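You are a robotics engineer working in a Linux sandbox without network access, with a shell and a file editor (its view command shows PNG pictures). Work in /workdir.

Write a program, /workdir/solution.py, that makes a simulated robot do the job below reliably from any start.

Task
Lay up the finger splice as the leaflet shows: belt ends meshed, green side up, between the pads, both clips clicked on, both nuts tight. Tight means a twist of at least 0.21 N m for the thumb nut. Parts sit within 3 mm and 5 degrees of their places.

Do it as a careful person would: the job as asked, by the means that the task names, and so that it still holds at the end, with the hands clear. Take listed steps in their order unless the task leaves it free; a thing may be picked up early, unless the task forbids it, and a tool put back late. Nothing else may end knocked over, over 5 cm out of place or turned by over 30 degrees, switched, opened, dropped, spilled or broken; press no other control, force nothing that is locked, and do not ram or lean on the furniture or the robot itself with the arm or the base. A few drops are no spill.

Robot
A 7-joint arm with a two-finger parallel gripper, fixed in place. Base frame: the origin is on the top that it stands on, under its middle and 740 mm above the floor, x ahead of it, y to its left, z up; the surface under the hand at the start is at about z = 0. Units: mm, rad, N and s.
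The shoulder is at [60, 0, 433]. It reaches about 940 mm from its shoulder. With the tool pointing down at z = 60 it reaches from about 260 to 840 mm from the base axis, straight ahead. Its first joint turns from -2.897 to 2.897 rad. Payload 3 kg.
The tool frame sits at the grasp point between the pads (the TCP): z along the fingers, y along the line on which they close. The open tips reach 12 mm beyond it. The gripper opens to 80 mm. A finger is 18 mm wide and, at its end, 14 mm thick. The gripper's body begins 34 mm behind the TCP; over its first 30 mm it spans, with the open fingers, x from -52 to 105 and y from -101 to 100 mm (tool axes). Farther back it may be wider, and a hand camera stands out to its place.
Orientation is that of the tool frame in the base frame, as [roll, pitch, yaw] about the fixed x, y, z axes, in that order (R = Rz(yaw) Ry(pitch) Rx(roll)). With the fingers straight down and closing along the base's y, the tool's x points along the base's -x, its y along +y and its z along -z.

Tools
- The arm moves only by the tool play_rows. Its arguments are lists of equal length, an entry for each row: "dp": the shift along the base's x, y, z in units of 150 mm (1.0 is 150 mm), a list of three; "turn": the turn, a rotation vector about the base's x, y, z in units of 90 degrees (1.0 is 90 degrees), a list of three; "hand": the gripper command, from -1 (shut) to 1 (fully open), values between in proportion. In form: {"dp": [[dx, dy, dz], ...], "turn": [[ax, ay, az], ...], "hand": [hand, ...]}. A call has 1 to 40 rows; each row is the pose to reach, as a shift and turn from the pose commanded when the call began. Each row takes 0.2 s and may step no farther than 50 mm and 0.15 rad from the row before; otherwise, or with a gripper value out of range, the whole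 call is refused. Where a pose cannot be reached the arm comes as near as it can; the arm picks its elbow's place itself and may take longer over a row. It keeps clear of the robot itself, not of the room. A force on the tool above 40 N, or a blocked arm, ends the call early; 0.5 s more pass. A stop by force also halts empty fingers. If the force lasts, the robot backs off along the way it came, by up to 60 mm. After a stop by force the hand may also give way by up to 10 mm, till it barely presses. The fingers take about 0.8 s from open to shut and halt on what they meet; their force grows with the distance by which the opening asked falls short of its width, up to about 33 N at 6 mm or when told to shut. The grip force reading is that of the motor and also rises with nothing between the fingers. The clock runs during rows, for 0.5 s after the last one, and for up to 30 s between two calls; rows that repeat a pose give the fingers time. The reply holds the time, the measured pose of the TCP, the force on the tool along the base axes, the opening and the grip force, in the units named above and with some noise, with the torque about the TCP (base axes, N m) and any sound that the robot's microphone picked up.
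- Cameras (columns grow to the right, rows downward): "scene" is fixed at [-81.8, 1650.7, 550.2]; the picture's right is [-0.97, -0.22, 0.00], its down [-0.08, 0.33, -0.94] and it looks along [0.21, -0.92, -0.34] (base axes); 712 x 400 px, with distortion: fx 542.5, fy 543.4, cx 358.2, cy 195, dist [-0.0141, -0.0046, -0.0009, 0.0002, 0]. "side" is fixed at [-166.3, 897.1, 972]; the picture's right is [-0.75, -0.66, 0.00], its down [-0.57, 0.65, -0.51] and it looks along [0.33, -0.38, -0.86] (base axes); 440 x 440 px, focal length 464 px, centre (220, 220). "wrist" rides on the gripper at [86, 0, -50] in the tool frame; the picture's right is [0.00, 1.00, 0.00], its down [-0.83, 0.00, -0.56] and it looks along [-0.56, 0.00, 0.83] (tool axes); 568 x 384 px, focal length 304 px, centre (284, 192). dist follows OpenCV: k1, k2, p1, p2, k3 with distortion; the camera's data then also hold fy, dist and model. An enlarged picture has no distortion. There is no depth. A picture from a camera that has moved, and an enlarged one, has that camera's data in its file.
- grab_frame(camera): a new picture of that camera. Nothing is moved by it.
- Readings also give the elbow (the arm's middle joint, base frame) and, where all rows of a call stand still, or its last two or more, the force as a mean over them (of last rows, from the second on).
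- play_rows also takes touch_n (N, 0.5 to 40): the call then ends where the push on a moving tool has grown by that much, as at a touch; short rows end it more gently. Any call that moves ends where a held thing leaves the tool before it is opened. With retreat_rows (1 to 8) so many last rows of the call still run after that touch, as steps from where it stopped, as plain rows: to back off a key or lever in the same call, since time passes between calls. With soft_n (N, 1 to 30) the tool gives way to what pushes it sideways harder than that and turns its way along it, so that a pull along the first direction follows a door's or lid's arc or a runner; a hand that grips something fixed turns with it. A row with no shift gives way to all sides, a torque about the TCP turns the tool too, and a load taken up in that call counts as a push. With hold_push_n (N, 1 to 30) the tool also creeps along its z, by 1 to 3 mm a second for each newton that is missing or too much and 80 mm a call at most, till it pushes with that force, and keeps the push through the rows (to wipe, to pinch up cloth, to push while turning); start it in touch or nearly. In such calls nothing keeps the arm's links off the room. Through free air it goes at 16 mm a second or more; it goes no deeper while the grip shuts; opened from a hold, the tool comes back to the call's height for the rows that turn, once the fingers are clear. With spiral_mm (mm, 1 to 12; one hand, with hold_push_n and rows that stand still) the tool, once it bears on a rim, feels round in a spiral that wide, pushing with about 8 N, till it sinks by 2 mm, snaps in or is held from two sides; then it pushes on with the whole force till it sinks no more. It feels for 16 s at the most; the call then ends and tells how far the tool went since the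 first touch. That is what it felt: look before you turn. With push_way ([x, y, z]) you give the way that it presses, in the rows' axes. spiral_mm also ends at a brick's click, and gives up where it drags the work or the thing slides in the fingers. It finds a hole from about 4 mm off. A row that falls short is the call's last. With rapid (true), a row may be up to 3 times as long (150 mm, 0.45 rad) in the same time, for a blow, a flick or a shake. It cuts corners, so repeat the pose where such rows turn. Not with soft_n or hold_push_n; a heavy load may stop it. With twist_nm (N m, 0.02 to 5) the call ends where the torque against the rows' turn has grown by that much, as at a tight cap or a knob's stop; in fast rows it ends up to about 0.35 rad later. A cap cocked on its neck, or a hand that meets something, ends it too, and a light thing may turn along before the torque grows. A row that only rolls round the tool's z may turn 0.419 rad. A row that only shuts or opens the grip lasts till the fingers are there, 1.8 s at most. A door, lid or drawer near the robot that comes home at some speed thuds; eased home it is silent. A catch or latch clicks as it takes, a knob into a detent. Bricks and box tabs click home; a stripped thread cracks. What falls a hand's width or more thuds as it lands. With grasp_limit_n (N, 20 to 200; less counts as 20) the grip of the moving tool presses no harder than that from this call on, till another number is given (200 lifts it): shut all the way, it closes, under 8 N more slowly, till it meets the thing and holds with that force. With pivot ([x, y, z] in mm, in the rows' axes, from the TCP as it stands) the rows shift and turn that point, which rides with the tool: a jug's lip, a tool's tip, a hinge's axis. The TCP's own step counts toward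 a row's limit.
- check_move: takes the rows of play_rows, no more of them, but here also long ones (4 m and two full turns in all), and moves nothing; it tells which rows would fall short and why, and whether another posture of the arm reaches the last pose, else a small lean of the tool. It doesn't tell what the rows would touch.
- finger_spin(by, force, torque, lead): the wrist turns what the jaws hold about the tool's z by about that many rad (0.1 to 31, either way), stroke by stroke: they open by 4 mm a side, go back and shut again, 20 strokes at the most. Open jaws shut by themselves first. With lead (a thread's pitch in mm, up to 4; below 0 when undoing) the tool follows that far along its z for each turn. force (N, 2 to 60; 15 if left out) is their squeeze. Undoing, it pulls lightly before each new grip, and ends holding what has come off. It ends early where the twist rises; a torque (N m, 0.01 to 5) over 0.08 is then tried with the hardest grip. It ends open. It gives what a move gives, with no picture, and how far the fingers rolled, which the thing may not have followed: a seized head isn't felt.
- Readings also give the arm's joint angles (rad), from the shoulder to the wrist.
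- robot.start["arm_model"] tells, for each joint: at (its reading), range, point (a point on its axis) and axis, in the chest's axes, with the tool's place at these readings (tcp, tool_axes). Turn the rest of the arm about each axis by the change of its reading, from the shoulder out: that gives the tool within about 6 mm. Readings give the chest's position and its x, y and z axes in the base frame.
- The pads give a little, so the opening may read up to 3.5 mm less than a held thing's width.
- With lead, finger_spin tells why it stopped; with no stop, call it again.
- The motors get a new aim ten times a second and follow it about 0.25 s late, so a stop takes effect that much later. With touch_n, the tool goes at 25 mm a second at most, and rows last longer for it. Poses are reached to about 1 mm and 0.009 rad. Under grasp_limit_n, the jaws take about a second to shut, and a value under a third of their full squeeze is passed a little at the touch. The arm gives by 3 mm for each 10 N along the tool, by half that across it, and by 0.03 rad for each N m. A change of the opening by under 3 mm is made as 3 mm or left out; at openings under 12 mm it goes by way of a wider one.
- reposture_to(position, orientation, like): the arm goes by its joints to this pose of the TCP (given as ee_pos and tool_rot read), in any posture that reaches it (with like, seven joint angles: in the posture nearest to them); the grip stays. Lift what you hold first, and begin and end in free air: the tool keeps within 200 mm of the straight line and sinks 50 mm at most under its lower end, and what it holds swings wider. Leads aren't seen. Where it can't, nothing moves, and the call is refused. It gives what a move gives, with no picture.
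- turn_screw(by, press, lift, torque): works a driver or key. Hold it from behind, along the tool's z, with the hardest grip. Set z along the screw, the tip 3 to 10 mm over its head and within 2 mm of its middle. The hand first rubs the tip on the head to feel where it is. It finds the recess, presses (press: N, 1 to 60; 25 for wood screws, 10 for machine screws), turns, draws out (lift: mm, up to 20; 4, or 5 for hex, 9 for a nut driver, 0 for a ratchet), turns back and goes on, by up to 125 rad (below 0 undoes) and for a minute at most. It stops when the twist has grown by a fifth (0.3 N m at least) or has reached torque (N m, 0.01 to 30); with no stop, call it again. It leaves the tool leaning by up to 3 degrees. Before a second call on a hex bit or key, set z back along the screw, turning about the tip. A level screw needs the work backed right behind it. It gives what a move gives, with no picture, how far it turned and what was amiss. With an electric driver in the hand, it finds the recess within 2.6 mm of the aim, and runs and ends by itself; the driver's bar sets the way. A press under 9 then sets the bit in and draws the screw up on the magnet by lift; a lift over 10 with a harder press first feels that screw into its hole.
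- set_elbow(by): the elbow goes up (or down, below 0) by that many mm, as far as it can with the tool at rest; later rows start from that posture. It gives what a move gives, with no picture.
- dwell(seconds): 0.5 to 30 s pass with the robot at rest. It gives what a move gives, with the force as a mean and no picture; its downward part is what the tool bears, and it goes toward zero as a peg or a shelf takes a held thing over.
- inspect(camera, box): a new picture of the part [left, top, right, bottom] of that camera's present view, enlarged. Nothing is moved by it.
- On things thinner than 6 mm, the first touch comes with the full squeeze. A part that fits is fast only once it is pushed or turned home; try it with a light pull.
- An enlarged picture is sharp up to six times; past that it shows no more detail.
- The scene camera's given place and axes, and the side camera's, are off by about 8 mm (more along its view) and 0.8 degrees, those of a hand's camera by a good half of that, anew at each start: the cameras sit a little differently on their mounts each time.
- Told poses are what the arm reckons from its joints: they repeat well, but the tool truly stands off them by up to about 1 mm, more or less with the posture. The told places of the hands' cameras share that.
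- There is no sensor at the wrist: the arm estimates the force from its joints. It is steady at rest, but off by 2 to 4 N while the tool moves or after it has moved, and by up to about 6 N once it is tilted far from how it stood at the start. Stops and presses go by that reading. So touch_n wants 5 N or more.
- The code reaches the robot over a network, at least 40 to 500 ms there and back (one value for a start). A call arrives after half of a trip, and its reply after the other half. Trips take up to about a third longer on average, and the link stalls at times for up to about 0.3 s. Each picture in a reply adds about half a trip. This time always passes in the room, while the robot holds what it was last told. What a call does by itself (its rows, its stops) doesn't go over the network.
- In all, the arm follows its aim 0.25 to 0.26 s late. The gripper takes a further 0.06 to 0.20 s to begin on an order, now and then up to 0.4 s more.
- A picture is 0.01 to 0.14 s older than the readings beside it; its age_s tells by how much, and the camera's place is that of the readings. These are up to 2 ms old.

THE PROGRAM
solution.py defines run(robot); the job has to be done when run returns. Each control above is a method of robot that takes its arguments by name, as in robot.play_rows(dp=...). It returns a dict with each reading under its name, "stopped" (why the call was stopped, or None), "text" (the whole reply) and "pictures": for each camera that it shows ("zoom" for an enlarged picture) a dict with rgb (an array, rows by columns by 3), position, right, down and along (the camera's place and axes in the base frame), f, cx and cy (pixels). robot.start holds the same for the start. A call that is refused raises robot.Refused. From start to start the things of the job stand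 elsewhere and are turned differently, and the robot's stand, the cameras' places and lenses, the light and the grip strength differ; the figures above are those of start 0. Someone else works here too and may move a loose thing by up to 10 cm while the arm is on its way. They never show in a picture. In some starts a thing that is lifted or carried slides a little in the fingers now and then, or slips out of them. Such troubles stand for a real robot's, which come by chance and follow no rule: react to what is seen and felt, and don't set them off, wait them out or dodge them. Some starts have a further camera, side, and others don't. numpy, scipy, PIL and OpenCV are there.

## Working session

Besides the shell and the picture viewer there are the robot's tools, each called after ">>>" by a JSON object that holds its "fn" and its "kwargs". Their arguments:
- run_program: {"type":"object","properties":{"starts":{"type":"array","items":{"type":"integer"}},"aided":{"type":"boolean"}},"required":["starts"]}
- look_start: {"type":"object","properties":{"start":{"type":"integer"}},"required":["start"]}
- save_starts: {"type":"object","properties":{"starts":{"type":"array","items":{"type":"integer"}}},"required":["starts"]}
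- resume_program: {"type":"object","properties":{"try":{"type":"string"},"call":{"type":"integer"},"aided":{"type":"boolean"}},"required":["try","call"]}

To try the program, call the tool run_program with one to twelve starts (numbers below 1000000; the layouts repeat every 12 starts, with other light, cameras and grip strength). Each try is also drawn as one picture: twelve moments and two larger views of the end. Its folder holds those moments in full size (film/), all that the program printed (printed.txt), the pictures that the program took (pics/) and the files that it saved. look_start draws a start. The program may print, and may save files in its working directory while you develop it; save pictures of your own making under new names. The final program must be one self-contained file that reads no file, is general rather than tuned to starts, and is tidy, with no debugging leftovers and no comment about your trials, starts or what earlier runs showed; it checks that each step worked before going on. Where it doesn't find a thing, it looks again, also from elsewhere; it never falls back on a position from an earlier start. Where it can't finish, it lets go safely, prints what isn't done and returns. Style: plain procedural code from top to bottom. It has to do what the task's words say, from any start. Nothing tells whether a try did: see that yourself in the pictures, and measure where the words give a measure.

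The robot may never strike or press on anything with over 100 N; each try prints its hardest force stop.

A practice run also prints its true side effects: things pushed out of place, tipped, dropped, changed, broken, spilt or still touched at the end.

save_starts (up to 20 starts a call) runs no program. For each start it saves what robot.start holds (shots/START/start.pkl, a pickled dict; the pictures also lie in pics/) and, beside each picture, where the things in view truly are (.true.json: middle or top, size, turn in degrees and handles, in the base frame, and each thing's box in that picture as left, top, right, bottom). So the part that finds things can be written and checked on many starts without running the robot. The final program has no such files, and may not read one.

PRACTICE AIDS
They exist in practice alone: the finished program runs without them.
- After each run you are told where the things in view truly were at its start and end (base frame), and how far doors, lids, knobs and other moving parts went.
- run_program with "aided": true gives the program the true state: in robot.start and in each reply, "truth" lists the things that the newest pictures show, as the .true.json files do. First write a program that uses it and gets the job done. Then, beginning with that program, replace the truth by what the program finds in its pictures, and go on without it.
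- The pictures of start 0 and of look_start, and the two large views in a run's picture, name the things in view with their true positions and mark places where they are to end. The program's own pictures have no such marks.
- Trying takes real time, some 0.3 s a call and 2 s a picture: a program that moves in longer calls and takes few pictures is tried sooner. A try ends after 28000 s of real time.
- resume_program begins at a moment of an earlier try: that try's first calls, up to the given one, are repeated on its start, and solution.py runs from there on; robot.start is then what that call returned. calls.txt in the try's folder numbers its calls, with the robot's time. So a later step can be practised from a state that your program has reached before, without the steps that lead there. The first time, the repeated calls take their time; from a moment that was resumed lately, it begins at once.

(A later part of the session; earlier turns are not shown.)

```bash
cd /workdir; cat src/b_vision.py src/d_survey.py
```

```text
# ---------------------------------------------------------------- pictures

def make_view(cell, picture):
    """A wrist picture with all that is needed to measure in it."""
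    rgb = picture['rgb'].astype(np.float32)
    light = cv2.GaussianBlur((rgb / 255) ** 2.2, (0, 0), 0.8)
    return dict(rgb=rgb, light=light, soft=255 * light ** 0.23, f=picture['f'],
                centre=np.array([picture['cx'], picture['cy']], float), tool=cell['tool'],
                pose=cell['tool'] @ cell['mount'], opening=round(cell['opening']))


def project(view, points):
    local = carry(inv(view['pose']), points)
    return view['centre'] + view['f'] * local[..., :2] / np.maximum(local[..., 2:], 1.0)


def on_level(view, pixel, height):
    """Where the ray through a pixel meets the level of that height."""
    ray = view['pose'][:3, :3] @ np.r_[(pixel - view['centre']) / view['f'], 1]
    return view['pose'][:3, 3] + ray * (height - view['pose'][2, 3]) / min(ray[2], -1e-3)


def in_picture(view, pixels, border=3):
    return ((pixels > border) & (pixels < np.array(view['rgb'].shape[1::-1]) - border)).all(-1)


def sample(image, pixels):
    pixels = (pixels - 0.5).astype(np.float32)
    return cv2.remap(image, pixels[..., 0], pixels[..., 1], cv2.INTER_LINEAR, borderMode=cv2.BORDER_REPLICATE)


def silhouette(view, solids, pose):
    """The pixels that these solids cover; what of them lies behind the camera is cut off."""
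    mask = np.zeros(view['rgb'].shape[:2], np.uint8)
    for solid in solids:
        corners = carry(pose, solid)
        depth = (corners - view['pose'][:3, 3]) @ view['pose'][:3, 2] - 15
        front, behind = np.nonzero(depth > 0)[0], np.nonzero(depth <= 0)[0]
        cuts = [(corners[i] * depth[j] - corners[j] * depth[i]) / (depth[j] - depth[i]) for i in front for j in behind]
        if len(front):
            pixels = project(view, np.vstack([corners[front]] + cuts)) - 0.5
            cv2.fillConvexPoly(mask, cv2.convexHull(np.int32(pixels * 16)), 1, shift=4)
    return mask


def hidden(faces, points, eye, grow):
    """Which points these solids, grown by so much, hide from the eye."""
    result = np.zeros(len(points), bool)
    for planes in faces:
        rate = (eye - points) @ planes[:, :3].T
        share = (grow - points @ planes[:, :3].T - planes[:, 3]) / np.where(np.abs(rate) < 1e-9, 1e-9, rate)
        result |= np.where(rate < 0, share, 0).max(1).clip(0) < np.where(rate >= 0, share, 1).min(1)
    return result


# ---------------------------------------------------------------- fitting a model to the edges in pictures

def visible_edges(model, pose, view, others):
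    """The model's outline and sharp edges in this view, as points and tangents in the base frame."""
    eye = view['pose'][:3, 3]
    local_eye = carry(inv(pose), eye)
    facing = np.einsum('nkj,nj->nk', model['normals'], local_eye - model['points']) > 0
    sharp = (model['normals'][:, 0] * model['normals'][:, 1]).sum(1) < 0.6
    points = carry(pose, model['points'])
    keep = np.nonzero(((facing[:, 0] != facing[:, 1]) | (facing[:, 0] & sharp)) & in_picture(view, project(view, points)))[0]
    keep = keep[~hidden(model['faces'], model['points'][keep], local_eye, -0.05)]
    blockers = [(hand_shape(view['opening'])['faces'][:4], view['tool'], 2.5)]
    for faces, place, grow in blockers + [(other['faces'], place, -0.3) for other, place in others]:
        keep = keep[~hidden(faces, carry(inv(place), points[keep]), carry(inv(place), eye), grow)]
    return points[keep], model['tangents'][keep] @ pose[:3, :3].T


def edge_pixels(view, points, tangents):
    """Edge points in the picture, with the directions along and across the edge."""
    pixels = project(view, points)
    along = project(view, points + tangents) - pixels
    along /= np.maximum(norm(along, axis=1, keepdims=True), 1e-9)
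    return pixels, along, along[:, ::-1] * (-1, 1)


def scan(model, pose, view, span, others=()):
    """The pose shifted, by up to so many mm each way, to where its edges best lie on the picture's."""
    points, tangents = visible_edges(model, pose, view, others)
    if len(points) < 12:
        return pose
    points, tangents = points[::1 + len(points) // 500], tangents[::1 + len(points) // 500]
    across = edge_pixels(view, points, tangents)[2]
    sideways = np.linspace(-span, span, 25)
    shifts = np.array(list(itertools.product(sideways, sideways, sideways[::4]))) @ view['pose'][:3, :3].T
    slopes = np.dstack(np.gradient(cv2.GaussianBlur(view['soft'].mean(2), (0, 0), 0.7))[::-1])
    merit = np.sqrt(np.abs((sample(slopes, project(view, points + shifts[:, None])) * across).sum(2))).mean(1)
    return frame(shifts[merit.argmax()]) @ pose


def match_edges(view, points, tangents, reach):
    """Looks across each edge point, so many pixels far, for the edge in the picture.

    Gives the directions across, how far off the edge was found, and its strength.
    """
    pixels, along, across = edge_pixels(view, points, tangents)
    steps = np.arange(-reach - 1, reach + 1.01, 0.5)
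    line = pixels[:, None] + across[:, None] * steps[:, None]
    light = sum(sample(view['light'], line + along[:, None] * side) for side in (-1.5, 0, 1.5)) / 3
    contrast, slope = (norm(profile[:, 2:] - profile[:, :-2], axis=2) for profile in (255 * light ** 0.23, light))
    here = contrast[:, 1:-1]
    peaks = (here >= contrast[:, :-2]) & (here > contrast[:, 2:])
    merit = peaks * np.sqrt(here) * np.exp(-1.4 * (steps[2:-2] / reach) ** 2)
    rows, best = np.arange(len(points)), merit.argmax(1)
    found, strength = merit[rows, best] > 0, here[rows, best]
    # The lens blurs the light itself, so an edge lies where that is steepest rather than the tone.
    near = np.clip(best[:, None] + np.arange(-1, 4), 1, slope.shape[1] - 2)
    best = near[rows, slope[rows[:, None], near].argmax(1)]
    before, here, after = (slope[rows, best + k] for k in (-1, 0, 1))
    fine = np.clip(0.25 * (before - after) / np.minimum(before - 2 * here + after, -1e-9), -0.3, 0.3)
    return across, found * (steps[1:-1][best] + fine), found * strength


def fit(model, pose, views, slack, reaches, others=(), axes=np.eye(3)):
    """Fits the pose to the pictures; slack says how far it may be off, in mm and rad along the given axes.

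    Gives the pose and the share of the visible edge points that the pictures bear out.
    """
    scaled = np.kron(np.eye(2), axes) / np.array(slack, float)
    guess, weight, support = pose, scaled @ scaled.T, 0.0
    for reach in reaches:
        rows = []
        for view in views:
            points, tangents = visible_edges(model, pose, view, others)
            if len(points):
                across, miss, strength = match_edges(view, points, tangents, reach)
                local = carry(inv(view['pose']), points)
                pull = np.c_[across, -(across * local[:, :2]).sum(1) / local[:, 2]] * view['f'] / local[:, 2:]
                pull = pull @ view['pose'][:3, :3].T
                rows.append(np.c_[pull, np.cross(points - pose[:3, 3], pull), miss, strength])
        if sum(map(len, rows)) < 12:
            return pose, 0.0
        rows = np.concatenate(rows)
        effect, miss, strength = rows[:, :6], rows[:, 6], rows[:, 7]
        step = np.zeros(6)
        for _ in range(5):
            trust = np.clip((strength - 1.5) / 10, 0, 1) / (1 + ((miss - effect @ step) / (0.3 * reach)) ** 2) / reach
            step = np.linalg.solve(effect.T @ (effect * trust[:, None]) + weight,
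                                   effect.T @ (miss * trust) - weight @ offset(pose, guess))
        pose = nudge(pose, step)
        support = np.mean((np.abs(miss - effect @ step) < 0.9) & (strength > 3))
    return pose, support


# ---------------------------------------------------------------- finding the jig and the leaflet

def bench_colour(views):
    pixels = np.concatenate([view['rgb'][:280].reshape(-1, 3) for view in views])
    return np.median(pixels[pixels.sum(1) > np.percentile(pixels.sum(1), 85)], axis=0)


def find_jig(views):
    """The dark foot with its two bright beds, matched in each view as if seen from straight above."""
    x, y = np.meshgrid(np.arange(-300, 1000, 4.0), np.arange(-900, 900, 4.0))
    grid = np.stack([x, y, np.full_like(x, 18)], -1)
    patch = np.stack(np.meshgrid(np.arange(-200, 201, 4.0), np.arange(-200, 201, 4.0)), -1)
    best, best_support = None, 0.45
    for view in views:
        pixels = project(view, grid)
        plan = np.where(in_picture(view, pixels), sample(view['soft'].mean(2), pixels), np.float32(170))
        guesses = []
        for yaw in range(0, 180, 4):
            u, v = np.abs(patch @ turn(z=yaw)[:2, :2]).transpose(2, 0, 1)
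            foot, beds = (u < 175) & (v < 66), (u > 46) & (u < 145) & (v < 14)
            dark, bright = foot & ~beds, (u < 190) & (v < 85) & ~foot | beds
            merit = cv2.matchTemplate(plan, np.float32(bright / bright.sum() - dark / dark.sum()), cv2.TM_CCORR)
            row, column = np.unravel_index(merit.argmax(), merit.shape)
            guesses.append((merit.max(), x[row, column] + 200, y[row, column] + 200, yaw))
        _, x0, y0, yaw = max(guesses)
        pose = frame((x0, y0, 0), turn(z=bearing((x0, y0)) + wrap(2 * (yaw - bearing((x0, y0)))) / 2))
        slack = (20, 20, 10, 0.01, 0.01, 0.1)
        pose, _ = fit(JIG_FOOT, pose, [view], slack, (6, 4, 3))
        pose, support = fit(JIG, pose, [view], slack, (2, 2))
        support *= in_picture(view, project(view, carry(pose, JIG_FOOT['points']))).mean()
        if support > best_support:
            best, best_support = pose, support
    return best


def find_leaflet(cell, views):
    """The cream, printed panel that stands beside the jig and faces it."""
    u, v = np.meshgrid(np.linspace(-200, 200, 15), np.linspace(0.03, 0.97, 11))
    face = np.stack([u, 92 - 156 * v, 265 * v], -1).reshape(-1, 3)
    poses = [cell['jig'] @ frame(axes=turn(z=side)) @ frame((along, -away, 0), turn(z=skew))
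             for side in (0, 180) for along in range(-300, 301, 20) for away in range(200, 421, 15) for skew in (-12, -6, 0, 6, 12)]
    points = np.array([carry(pose, face) for pose in poses])
    merit = 0
    for view in views:
        colour = cv2.blur(view['rgb'], (5, 5)) / cell['white'] + 0.01
        warmth = np.log(colour[..., 0] / colour[..., 2])
        printed = cv2.blur(np.float32(cv2.morphologyEx(view['soft'].mean(2), cv2.MORPH_BLACKHAT, np.ones((5, 5))) > 12), (15, 15))
        panel = 0.5 * ((warmth > 0.02) & (warmth < 0.2)) + 0.7 * (printed > 0.03) - 0.45
        pixels = project(view, points)
        merit = merit + (sample(np.float32(panel), pixels) * in_picture(view, pixels)).sum(1)
    if merit.max() < 15:
        return None
    return fit(LEAFLET, poses[merit.argmax()], views, (20, 20, 3, 0.003, 0.003, 0.1), (10, 6, 4, 3))[0]


# ---------------------------------------------------------------- finding the loose parts

HUES = {'pad': (-12, 22), 'belt': (125, 160), 'clip': (42, 62), 'nut': (35, 45)}

# The ways a part may lie: its turn about x and y, the height of its middle, and the yaws that look different.
LIES = {
    'pad': [(0, 0, 5, 180), (90, 0, 20, 180)],
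    'belt': [(0, 0, 16.5, 360), (0, 0, 2.5, 360)],
    'clip': [(0, 0, 14.5, 180), (0, 90, 9, 360), (0, 180, 14.5, 180)],
    'nut': [(0, 0, 9, 1), (0, 180, 9, 1), (0, 90, 15, 360)],
}


def colour_mask(cell, view, kind):
    hue, saturation, value = cv2.split(cv2.cvtColor(np.float32(view['rgb'] / cell['white']), cv2.COLOR_RGB2HSV))
    low, high = HUES[kind]
    return ((hue - low) % 360 < high - low) & (saturation > (0.3 if kind == 'belt' else 0.42)) & (value > 0.38)


def open_pixels(cell, view, kind):
    """Where a loose part could show: not behind the fingers, the stand or the leaflet, nor on a laid part of like colour."""
    alike = [SHAPES[other] for other in (('clip', 'nut') if kind in ('clip', 'nut') else (kind,))]
    covered = np.zeros(view['rgb'].shape[:2], np.uint8)
    for model, pose in cell['laid']:
        covered[silhouette(view, model['solids'], pose) > 0] = any(model is other for other in alike)
    covered |= silhouette(view, hand_shape(view['opening'])['solids'][:4], view['tool'])
    for model, pose in cell['tall']:
        covered |= silhouette(view, model['solids'], pose)
    return cv2.dilate(covered, np.ones((5, 5))) == 0


def likeness(cell, view, kind, pose, free):
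    """How well the picture's colours agree with the part's silhouette, and how much of the part is in sight."""
    model = SHAPES[kind]
    pixels = project(view, carry(pose, model['points']))
    in_sight = (in_picture(view, pixels) & (sample(np.float32(free), pixels[None])[0] > 0.5)).mean()
    outline = (silhouette(view, model['solids'], pose) > 0) & free
    around = (cv2.dilate(np.uint8(outline), np.ones((13, 13))) > 0) & free & ~outline
    colour = view['rgb'] / cell['white']
    floor = (colour.max(2) < 0.42) & (silhouette(view, JIG['solids'], cell['jig']) == 0)
    farther = (cv2.dilate(np.uint8(outline), np.ones((25, 25))) > 0) & free & ~outline & ~around
    if outline.sum() < 20 or (floor & farther).sum() > 0.4 * farther.sum():
        return 0.0, in_sight
    if kind == 'plate':
        steel = colour[outline]
        return np.mean((np.ptp(steel, axis=1) < 0.12) & (steel[:, 2] > np.maximum(0.33, steel[:, 0] - 0.02))), in_sight
    coloured = colour_mask(cell, view, kind)
    return (outline & coloured).sum() / (outline.sum() + (around & coloured).sum()), in_sight


def patches(view, kind, colour):
    """The patches of colour that are about as large as this kind of part, as (middle, mask); the largest first."""
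    _, labels, stats, centres = cv2.connectedComponentsWithStats(cv2.morphologyEx(np.uint8(colour), cv2.MORPH_CLOSE, np.ones((3, 3))))
    result = []
    for label in 1 + np.argsort(-stats[1:, cv2.CC_STAT_AREA]):
        point = on_level(view, centres[label] + 0.5, 10)
        share = stats[label, cv2.CC_STAT_AREA] * (norm(point - view['pose'][:3, 3]) / view['f'] / SHAPES[kind]['radius']) ** 2
        if 0.25 < share < 6 and norm(point[:2]) < 1050:
            result.append((centres[label] + 0.5, np.uint8(labels == label)))
    return result


def blob_guesses(view, kind, evidence, pixel):
    """For each way to lie, the poses whose silhouettes best explain the colour around this pixel.

    They are matched in a small picture as the camera would take it looking straight down.
    """
    model, eye, middle = SHAPES[kind], view['pose'][:3, 3], on_level(view, pixel, 10)
    zoom = 36 / model['radius']
    small = dict(rgb=np.zeros((100, 100)), f=zoom * (eye[2] - 10), pose=frame(eye, turn(x=180)), centre=0)
    small['centre'] = 50 - project(small, middle)
    x, y = np.meshgrid((np.arange(160) - 79.5) / zoom, (79.5 - np.arange(160)) / zoom)
    grid = project(view, middle + np.stack([x, y, 0 * x], -1))
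    patch = sample(evidence, grid) * in_picture(view, grid, 0)
    guesses = []
    for roll, pitch, height, span in LIES[kind]:
        trials = []
        for yaw in range(0, span, 4 if kind == 'belt' else 10):
            pose = frame(on_level(view, pixel, height), turn(roll, pitch, yaw))
            merit = cv2.matchTemplate(patch, np.float32(silhouette(small, model['solids'], pose)), cv2.TM_CCORR)
            row, column = np.unravel_index(merit.argmax(), merit.shape)
            trials.append((merit.max(), yaw, frame(np.array([column - 30, 30 - row, 0]) * (eye[2] - height) / small['f']) @ pose))
        first = max(trials)
        guesses += [first] + sorted(trial for trial in trials if abs(wrap(trial[1] - first[1])) > 135)[-1:]
    best = max(guess[0] for guess in guesses)
    return [pose for merit, _, pose in guesses if merit > 0.8 * best]


def tumbled_guesses(cell, views, kind):
    """Poses, tilted any way and at any height, that fit the largest patch of the part's colour in each view."""
    points = SHAPES[kind]['points'][::1 + len(SHAPES[kind]['points']) // 200]
    clues = []
    for view in views:
        colour = colour_mask(cell, view, kind)
        for _, patch in patches(view, kind, colour & open_pixels(cell, view, kind))[:1]:
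            outline = cv2.findContours(patch, cv2.RETR_EXTERNAL, cv2.CHAIN_APPROX_NONE)[0][0][:, 0] + 0.5
            clues.append((view, outline[::1 + len(outline) // 60], cv2.distanceTransform(np.uint8(~colour), cv2.DIST_L2, 5)))
    if len(clues) < 2:
        return []

    def misfit(step, start):
        errors = []
        for view, outline, outside in clues:
            pixels = project(view, carry(nudge(start, step), points))
            errors += [map_coordinates(outside, pixels.T[::-1] - 0.5, output=float, order=1, mode='nearest'),
                       norm(outline[:, None] - pixels, axis=2).min(1)]
        return np.concatenate(errors)

    middles = np.array([[on_level(view, outline.mean(0), level) for view, outline, _ in clues] for level in range(5, 90, 5)])
    middle = middles[np.ptp(middles, axis=1).sum(1).argmin()].mean(0)
    starts = [frame(middle, turn(roll, pitch, yaw)) for roll, pitch, _, span in LIES[kind] for yaw in range(0, span, 45)]
    fits = [(least_squares(misfit, np.zeros(6), args=(start,), x_scale=(1, 1, 1, 0.03, 0.03, 0.03), loss='soft_l1', max_nfev=40), start)
            for start in starts]
    return [nudge(start, result.x) for result, start in sorted(fits, key=lambda pair: pair[0].cost)[:5]]


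def plate_guesses(view, free, levels):
    """Poses of the plate from pairs of dark holes that, at these heights, lie as far apart as its own."""
    grey = view['soft'].mean(2)
    width = int(24 * view['f'] / view['pose'][2, 3]) | 1
    darkness = grey / cv2.morphologyEx(grey + 1, cv2.MORPH_CLOSE, np.ones((width, width)))
    holes = []
    for limit in (0.72, 0.85):
        _, _, stats, centres = cv2.connectedComponentsWithStats(np.uint8((darkness < limit) & free))
        for (area, pixel), level in itertools.product(zip(stats[1:, cv2.CC_STAT_AREA], centres[1:] + 0.5), levels):
            point = on_level(view, pixel, level)
            size = area * (norm(point - view['pose'][:3, 3]) / view['f']) ** 2
            holes += [point] if 20 < size < 220 and all(norm(point - hole) > 3 for hole in holes) else []
    return [frame((a + b) / 2, turn(x=np.degrees(np.arcsin((b - a)[2] / norm(a - b))), z=bearing(a - b) + 90)) @ frame((0, 0, -6))
            for a, b in itertools.combinations(holes, 2) if abs(norm(a - b) - 96) < 8]


def is_possible(cell, kind, pose):
    """Whether a part could rest so: not sunk into the bench or the jig, and not in mid air."""
    part, height = (SHAPES[kind], pose), underside(kind, pose)
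    borne = height < 20 or any(gap(part, thing) < 6 for thing in fixtures(cell))
    return borne and height > -3 and gap(part, (JIG_FOOT, cell['jig'])) > -3.5


def spot_parts(cell, view, kind, expected=()):
    """The parts of one kind that a view shows lying on the bench, as (quality, pose), the best first."""
    free = open_pixels(cell, view, kind)
    if kind == 'plate':
        guesses = [pose for pose in plate_guesses(view, free, [12]) if gap((SHAPES[kind], pose), (JIG_FOOT, cell['jig'])) > -5]
    else:
        colour = colour_mask(cell, view, kind) & free
        guesses = [pose for middle, patch in patches(view, kind, colour)
                   for pose in blob_guesses(view, kind, np.float32(patch) + colour - free, middle)]
    found = []
    for pose in guesses + list(expected):
        pixels = view['f'] / norm(pose[:3, 3] - view['pose'][:3, 3])
        reaches = [max(2, round(pixels * reach)) for reach in (5, 3, 2, 1)]
        pose, support = fit(SHAPES[kind], pose, [view], (20, 20, 0.3, 0.004, 0.004, 0.3), reaches, fixtures(cell))
        agreement, in_sight = likeness(cell, view, kind, pose, free)
        if agreement > 0.6 and in_sight > 0.4 and (kind != 'plate' or support > 0.68):
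            usual = pose[2, 2] > 0.9 and (kind != 'belt' or pose[2, 3] > 10)
            found.append((agreement + 0.5 * support + 0.2 * in_sight + 0.05 * usual, pose))
    return distinct(kind, found)


def spot_anyhow(cell, views, kind, guesses):
    """The pose of one more part of this kind than is known, however it lies and on the jig too; or None."""
    scene = dict(cell, laid=cell['laid'] + [(SHAPES[part['kind']], part['pose']) for part in cell['loose']])
    frees = [open_pixels(scene, view, kind) for view in views]
    guesses = guesses + [pose for view in views for _, pose in spot_parts(scene, view, kind)]
    if kind == 'plate':
        guesses += [pose for view, free in zip(views, frees) for pose in plate_guesses(view, free, range(12, 90, 12))]
        guesses.sort(key=lambda pose: -fit(SHAPES[kind], pose, views, (8, 8, 8, 0.2, 0.2, 0.2), (8, 5, 3))[1])
        guesses = [pose @ frame(axes=turn(y=roll)) for pose in guesses[:8] for roll in (0, -20, 20)]
    else:
        guesses += tumbled_guesses(scene, views, kind)
    best, best_quality = None, 1.05
    for pose in guesses:
        pose, support = fit(SHAPES[kind], pose, views, (8, 8, 8, 0.2, 0.2, 0.2), (8, 6, 4, 3, 2, 2), fixtures(scene))
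        agreement, in_sight = np.mean([likeness(scene, view, kind, pose, free) for view, free in zip(views, frees)], axis=0)
        borne_out = support > (0.62 if kind == 'plate' else 0.45) and in_sight > 0.3
        if support + agreement > best_quality and borne_out and is_possible(cell, kind, pose):
            best, best_quality = pose, support + agreement
    return best


def underside(kind, pose):
    return carry(pose, SHAPES[kind]['corners'])[:, 2].min()


def distinct(kind, found):
    """Of sightings (quality, pose) at one place only the best, and the best of all first."""
    result = []
    for quality, pose in sorted(found, key=lambda sighting: -sighting[0]):
        level = [carry(inv(other), [np.r_[pose[:2, 3], other[2, 3]]]) for _, other in result]
        if all(distance(SHAPES[kind]['faces'], point)[0] > 8 for point in level):
            result.append((quality, pose))
    return result


def fixtures(cell):
    """All that stays where it is, as (model, pose)."""
    return [(JIG, cell['jig'])] + cell['tall'] + cell['laid']
# ---------------------------------------------------------------- getting to know the cell

def high_view(cell, azimuth, radius=270, pitch=-17):
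    """A picture from high up, looking out along an azimuth, with the fingers shut out of the way."""
    set_opening(cell, 0)
    if cell['tool'][2, 3] < 330:
        rise(cell)
    camera = SHOULDER * (1, 1, 0) + turn(z=azimuth) @ (radius, 0, 670)
    axes = heading(azimuth, pitch)
    reposture(cell, frame(camera - axes @ cell['mount'][:3, 3], axes))
    return look(cell)


def aimed_at(cell, target, yaw, pitch, away):
    """The tool pose that has the target in the middle of the picture, so far away."""
    axes = heading(yaw, pitch)
    return frame(target - axes @ carry(cell['mount'], (0, 0, away)), axes)


def solve_mount(cell, told_mount, sightings):
    """How the camera truly sits on the hand, and where the jig stands, from the jig's pose in several views."""
    def misfit(values):
        mount, jig = nudge(told_mount, values[:6]), nudge(cell['jig'], values[6:])
        errors = [offset(tool @ mount @ seen, jig) / ((1, 1, 1, 0.012, 0.012, 0.003) * np.array(norm(seen[:3, 3]) / 700))
                  for tool, seen in sightings]
        return np.r_[np.ravel(errors), values[:6] / (8, 8, 10, 0.01, 0.01, 0.01), jig[2] / (0.003, 0.003, np.inf, 0.6)]

    values = least_squares(misfit, np.zeros(12), x_scale='jac', loss='soft_l1', f_scale=2).x
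    cell['mount'], cell['jig'] = nudge(told_mount, values[:6]), nudge(cell['jig'], values[6:])


def sight_jig(cell, view, spans):
    """The jig's pose before the camera, with the tool's pose; nothing if the picture doesn't bear it out."""
    for span in spans:
        pose = scan(JIG, cell['jig'], view, span, cell['tall'])
        pose, support = fit(JIG, pose, [view], (10, 10, 10, 0.02, 0.02, 0.02), (5, 4, 3, 2, 2), cell['tall'])
        if support > 0.6:
            return [(view['tool'], inv(view['pose']) @ pose)]
    return []


def calibrate(cell):
    """Views the jig from several sides and distances, to correct the told place of the camera."""
    told_mount, sightings = cell['mount'], []
    for x, y, yaw, pitch, away in ((0, 0, 0, -30, 420), (0, 30, 90, -10, 300), (-40, 0, 150, 10, 260), (60, 0, 90, -25, 170),
                                   (0, -30, -80, -30, 330), (-50, 0, -90, 5, 170), (0, 0, 0, 0, 200)):
        tool = aimed_at(cell, carry(cell['jig'], (x, y, 25)), bearing(cell['jig'][:, 0]) + yaw, pitch, away)
        if strain(tool) < 2 and is_clear((hand_shape(0), tool), fixtures(cell), 15) and travel(cell, tool):
            view = look(cell)
            sightings += sight_jig(cell, view, (24, 12, 40) if len(sightings) < 3 else (8, 16))
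            solve_mount(cell, told_mount, sightings)
            cell['views'] += [view] if away > 250 else []
    if len(sightings) < 3:
        raise RuntimeError('the jig could not be measured')
    for view in cell['views']:
        view['pose'] = view['tool'] @ cell['mount']


def list_parts(cell, kind, views):
    """Replaces what is known of the loose parts of one kind by what these views show."""
    found = distinct(kind, [sighting for view in views for sighting in spot_parts(cell, view, kind)])
    cell['loose'] = [part for part in cell['loose'] if part['kind'] != kind]
    cell['loose'] += [dict(kind=kind, pose=pose) for _, pose in found[:cell['wanted'].count(kind)]]


def survey(cell):
    """Finds the jig, the leaflet and the loose parts, and calibrates the camera."""
    side = 1 if cell['tool'][1, 3] > 0 else -1
    set_opening(cell, 0)
    move(cell, [raised(cell['aim'], max(0, 420 - cell['aim'][2, 3]))])
    cell['views'] = [high_view(cell, side * azimuth) for azimuth in (64, 21, -22, -65)]
    jig = find_jig(cell['views'])
    if jig is None:
        cell['views'] += [high_view(cell, side * azimuth, 330, -27) for azimuth in (-100, -45, 0, 45, 100)]
        jig = find_jig(cell['views'])
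    if jig is None:
        raise RuntimeError('the jig was not found')
    cell['jig'], cell['white'] = jig, bench_colour(cell['views'])
    leaflet = find_leaflet(cell, cell['views'])
    cell['tall'] += [] if leaflet is None else [(LEAFLET, leaflet)]
    calibrate(cell)
    if leaflet is not None:
        cell['tall'][-1] = LEAFLET, fit(LEAFLET, leaflet, cell['views'], (10, 10, 1, 0.002, 0.002, 0.05), (6, 4, 3))[0]
        if carry(inv(cell['jig']), leaflet[:3, 3])[1] > 0:
            cell['jig'] = cell['jig'] @ frame(axes=turn(z=180))
    for kind in SHAPES:
        list_parts(cell, kind, cell['views'])
    # What lies close to the jig is taken first, while the jig is still low.
    cell['loose'].sort(key=lambda part: norm(part['pose'][:2, 3] - cell['jig'][:2, 3]))
```

```bash
cd /workdir; cat src/e_plan.py
```

```text
# ---------------------------------------------------------------- choosing a grasp

# Where the fingers may take a part: the point between the pads, the part's axis along which they close,
# the width there, and a cost. Grips that cost 10 or more only serve to move a part, not to lay it in.
GRIPS = {
    'pad': [((0, y, 0), 0, 56, abs(y) / 5) for y in (0, -9, 9)] + [((x, 0, 0), 1, 40, 10 + abs(x) / 10) for x in (0, -16, 16)],
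    'belt': [((x, 0, 0), 1, 40, abs(x + 6) / 20) for x in (-6, 9, 23, -25)] + [((x, 0, 0), 1, 40, 12) for x in (38, -62)],
    'clip': [((0, 0, 9.5), 1, 34, 0), ((0, 0, 11.5), 1, 34, 1), ((0, 0, 13.5), 1, 34, 12), ((0, 0, -4), 1, 72, 13), ((0, 0, 7.5), 0, 18, 10)]
            + [((0, y, 0), 2, 29, 10 + abs(y) / 10) for y in (0, -9, 9)] + [((0, y, -4), 2, 9, 13) for y in (-29, 29)]
            + [((0, y, -4), 0, 17.4, 13) for y in (-29, 29)],
    'plate': [((0, y, 0), 0, 50, abs(y) / 8) for y in (0, -18, 18)] + [((0, y, 0), 0, 50, 12) for y in (-40, 40)],
    'nut': [((0, 0, 3), 1, 29.5, 0), ((0, 0, 7), 1, 29.5, 11)],
}
# The turns that leave a part looking the same.
SYMMETRIES = {
    'pad': [turn(x=x, z=z) for x in (0, 180) for z in (0, 180)],
    'belt': [turn()],
    'clip': [turn(z=z) for z in (0, 180)],
    'plate': [turn(x=x, z=z) for x in (0, 180) for z in (0, 180)],
    'nut': [turn(z=z) for z in range(0, 360, 30)],
}
# How far the finger tips stay above a part's underside, and the most the hand may lean when it lays the part in.
TIP_HEIGHT = {'pad': 4.5, 'belt': -3.5, 'clip': 2.0, 'plate': 2.5, 'nut': 3.5}
LEAN = {'pad': 12, 'belt': 22, 'clip': 12, 'plate': 12, 'nut': 3}
PITCHES = (0, 5, 10, 15, 20, 25, 30, 33, -5, -10, -20, -30, -38, -45, -52, -55)
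STAND_OFF = 95.0


def lean(pose):
    return np.degrees(np.arccos(min(1.0, abs(pose[2, 2]))))


def levelled(kind, pose):
    """The pose of a part if it settled on its nearest side, as low as it reaches now."""
    upright = 2 if kind == 'belt' else np.abs(pose[2, :3]).argmax()
    settle = Rotation.align_vectors([(0, 0, 1)], [pose[:3, upright] * np.copysign(1, pose[2, upright])])[0]
    level = nudge(pose, np.r_[0, 0, 0, settle.as_rotvec()])
    return raised(level, underside(kind, pose) - underside(kind, level))


def grasps(kind, pose, twist=None):
    """All ways to take a part as it lies, as dicts.

    With a twist they are rough ones: the fingers close level, and so many degrees askew to the part's sides.
    """
    rough = twist is not None
    pose = levelled(kind, pose) if rough else pose
    upright = np.abs(pose[2, :3]).argmax()
    down = -pose[:3, upright] * np.sign(pose[2, upright])
    depths = carry(pose, SHAPES[kind]['corners']) @ down
    tip_heights = [max(TIP_HEIGHT[kind], (1.2 if kind == 'belt' else 2.0) - underside(kind, pose))]
    tip_heights += [min(tip_heights[0] + 5, np.ptp(depths) - 3.6)] if underside(kind, pose) > 3 else []
    spins = SYMMETRIES[kind] if kind == 'nut' else (turn(), -turn())
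    result = []
    for (point, axis, width, cost), spin, tip_height in itertools.product(GRIPS[kind], spins, tip_heights):
        closing = turn(z=twist or 0) @ pose[:3, :3] @ spin[:, axis]
        for pitch in PITCHES if abs(closing @ down) < 0.3 else ():
            across = np.cross(closing, down) / norm(np.cross(closing, down))
            axes = np.c_[across, closing, np.cross(across, closing)] @ turn(y=-pitch)
            place = carry(pose, point) - 4.5 * axes[:, 2]
            tips = carry(frame(place, axes), [(-9, 0, 12), (9, 0, 12)])
            tool = frame(place - down * max(0, (tips @ down).max() - depths.max() + tip_height), axes)
            effort = abs(pitch) / 12 + rough + abs(twist or 0) / 5 + tip_height - tip_heights[0] + strain(tool)
            result.append(dict(tool=tool, pose=pose, width=width, twist=twist, rough=rough, final=cost < 10, cost=cost + effort))
    return result


def way_out(tool):
    """The poses by which a gripped part is lifted off and drawn back along the fingers."""
    return [raised(tool, 8), raised(backed(tool, min(STAND_OFF, 50 / abs(tool[2, 2]))), 8)]


def roomy_opening(cell, part, grasp):
    """The widest of a few openings with which the hand can come down on this grasp and leave again, or None."""
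    things, own = surroundings(cell, part), (SHAPES[part['kind']], part['pose'])
    tools = [backed(grasp['tool'], back) for back in (0, 15, 40, STAND_OFF)] + way_out(grasp['tool'])
    for spare in (40, 30, 20) if grasp['rough'] else (22, 14, 8, 5):
        opening = min(80, round(grasp['width']) + spare)
        if gap((hand_shape(opening - 3 if grasp['rough'] else round(grasp['width']) + 3), grasp['tool']), own) < 0.3:
            break
        if all(is_clear((hand_shape(opening), tool), things, min(1.5, spare / 8)) for tool in tools):
            return opening
    return None


def seated_tools(cell, kind, seat, held, width, margin):
    """The tool poses that put a part, held so, in its seat without the hand meeting anything; easiest first."""
    tools = [cell['jig'] @ seat @ frame(axes=symmetry) @ inv(held) for symmetry in SYMMETRIES[kind]]
    tools = sorted((tool for tool in tools if tool[2, 2] < 0 and lean(tool) < LEAN[kind] and strain(tool) < np.inf),
                   key=lambda tool: strain(tool) + abs(polar(tool)[5] - 45) / 200)
    hand = hand_shape(round(width) + 2)
    return (tool for tool in tools if is_clear((hand, tool), fixtures(cell), margin))


def is_bare(cell, place):
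    """Whether the pictures show bare bench around this place."""
    ring = place + np.array([(r * np.cos(a), r * np.sin(a), 0) for r in (20, 45, 70) for a in np.arange(12) * np.pi / 6])
    for view in cell['views']:
        pixels = project(view, ring)
        if in_picture(view, pixels).all():
            colours = sample(view['rgb'], pixels[None])[0] / cell['white']
            if np.mean((colours.min(1) > 0.55) & (np.ptp(colours, axis=1) < 0.12)) > 0.95:
                return True
    return False


def spare_places(cell):
    """Places on the bench beside the jig where a part can be set down and taken anew."""
    places = [carry(cell['jig'], (x, y, 0)) * (1, 1, 0) for y in (185, 145, -150) for x in (20, 90, -50, 160, -120)]
    return [place for place in places if 370 < norm(place[:2] - SHOULDER[:2]) < 700 and is_bare(cell, place)]


def resting_tools(cell, part, held, width, axes):
    """Tool poses that set a held part down on a spare place, turned so but for its yaw; easiest first.

    Where the hand would meet the bench first, the part may be let go a little above it.
    """
    kind = part['kind']
    things = surroundings(cell, part)
    resting = [frame((0, 0, -underside(kind, frame(axes=axes))), turn(z=yaw) @ axes) for yaw in range(0, 360, 30)]
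    hand = hand_shape(min(80, round(width) + 14))
    drop = max(0, 1.1 - carry(resting[0] @ inv(held), hand['corners'])[:, 2].min())
    for place in cell['spare'] if drop < (1.5 if kind == 'clip' else 9) else ():
        poses = sorted((raised(frame(place), drop) @ pose for pose in resting), key=lambda pose: abs(polar(pose @ inv(held))[5] - 45))
        for pose in poses[:8]:
            tool = pose @ inv(held)
            if strain(tool) < 1 and is_clear((SHAPES[kind], raised(pose, 2)), things, 28) and is_clear((hand, tool), things, 8):
                yield tool


def ways_to_rest(kind, pose, tool):
    """How a part taken with this tool pose may rest on the bench: its axes where a quarter turn rights it, and as it lies."""
    axes = levelled(kind, pose)[:3, :3]
    closing = axes @ pose[:3, :3].T @ tool[:3, 1] * (1, 1, 0)
    uprightness = abs if kind in ('pad', 'plate') else float
    turned = [Rotation.from_rotvec(closing / norm(closing) * angle).as_matrix() @ axes for angle in (np.pi / 2, -np.pi / 2)]
    return [way for way in turned if kind != 'belt' and uprightness(way[2, 2]) > uprightness(axes[2, 2]) + 0.9], [axes]


def useful_grasps(cell, part, seat, aims):
    """Grasps with room for the hand that serve these aims: to 'seat' the part, to 'right' it or to 'move' it nearer."""
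    kind, pose = part['kind'], part['pose']
    options = grasps(kind, pose)
    for aim in aims:
        if aim == 'move':
            options += [grasp for twist in (0, -15, 15, -30, 30) for grasp in grasps(kind, pose, twist)]
        options = [grasp for grasp in options if grasp['cost'] < np.inf]
        for grasp in sorted(options, key=lambda grasp: grasp['cost'] + 10 * (grasp['final'] and aim != 'seat')):
            held = inv(grasp['tool']) @ grasp['pose']
            if aim == 'seat':
                goals = seated_tools(cell, kind, seat, held, grasp['width'], 0.3) if grasp['final'] else ()
            else:
                ways = ways_to_rest(kind, grasp['pose'], grasp['tool'])[aim == 'move']
                goals = (tool for axes in ways for tool in resting_tools(cell, part, held, grasp['width'], axes))
            if 'opening' not in grasp and any(True for _ in goals):
                grasp['opening'] = roomy_opening(cell, part, grasp)
                if grasp['opening']:
                    yield dict(grasp, final=aim == 'seat')


def choose_grasp(cell, part, seat, tried):
    """The best useful grasp that is in reach and has not failed before, or None."""
    for grasp in itertools.islice(useful_grasps(cell, part, seat, ('seat', 'right', 'move')), 60):
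        tool = grasp['tool']
        if all(apart(tool, other) > 4 for other in tried) and in_reach(cell, backed(tool, STAND_OFF), backed(tool, -4)):
            return grasp
    return None
```

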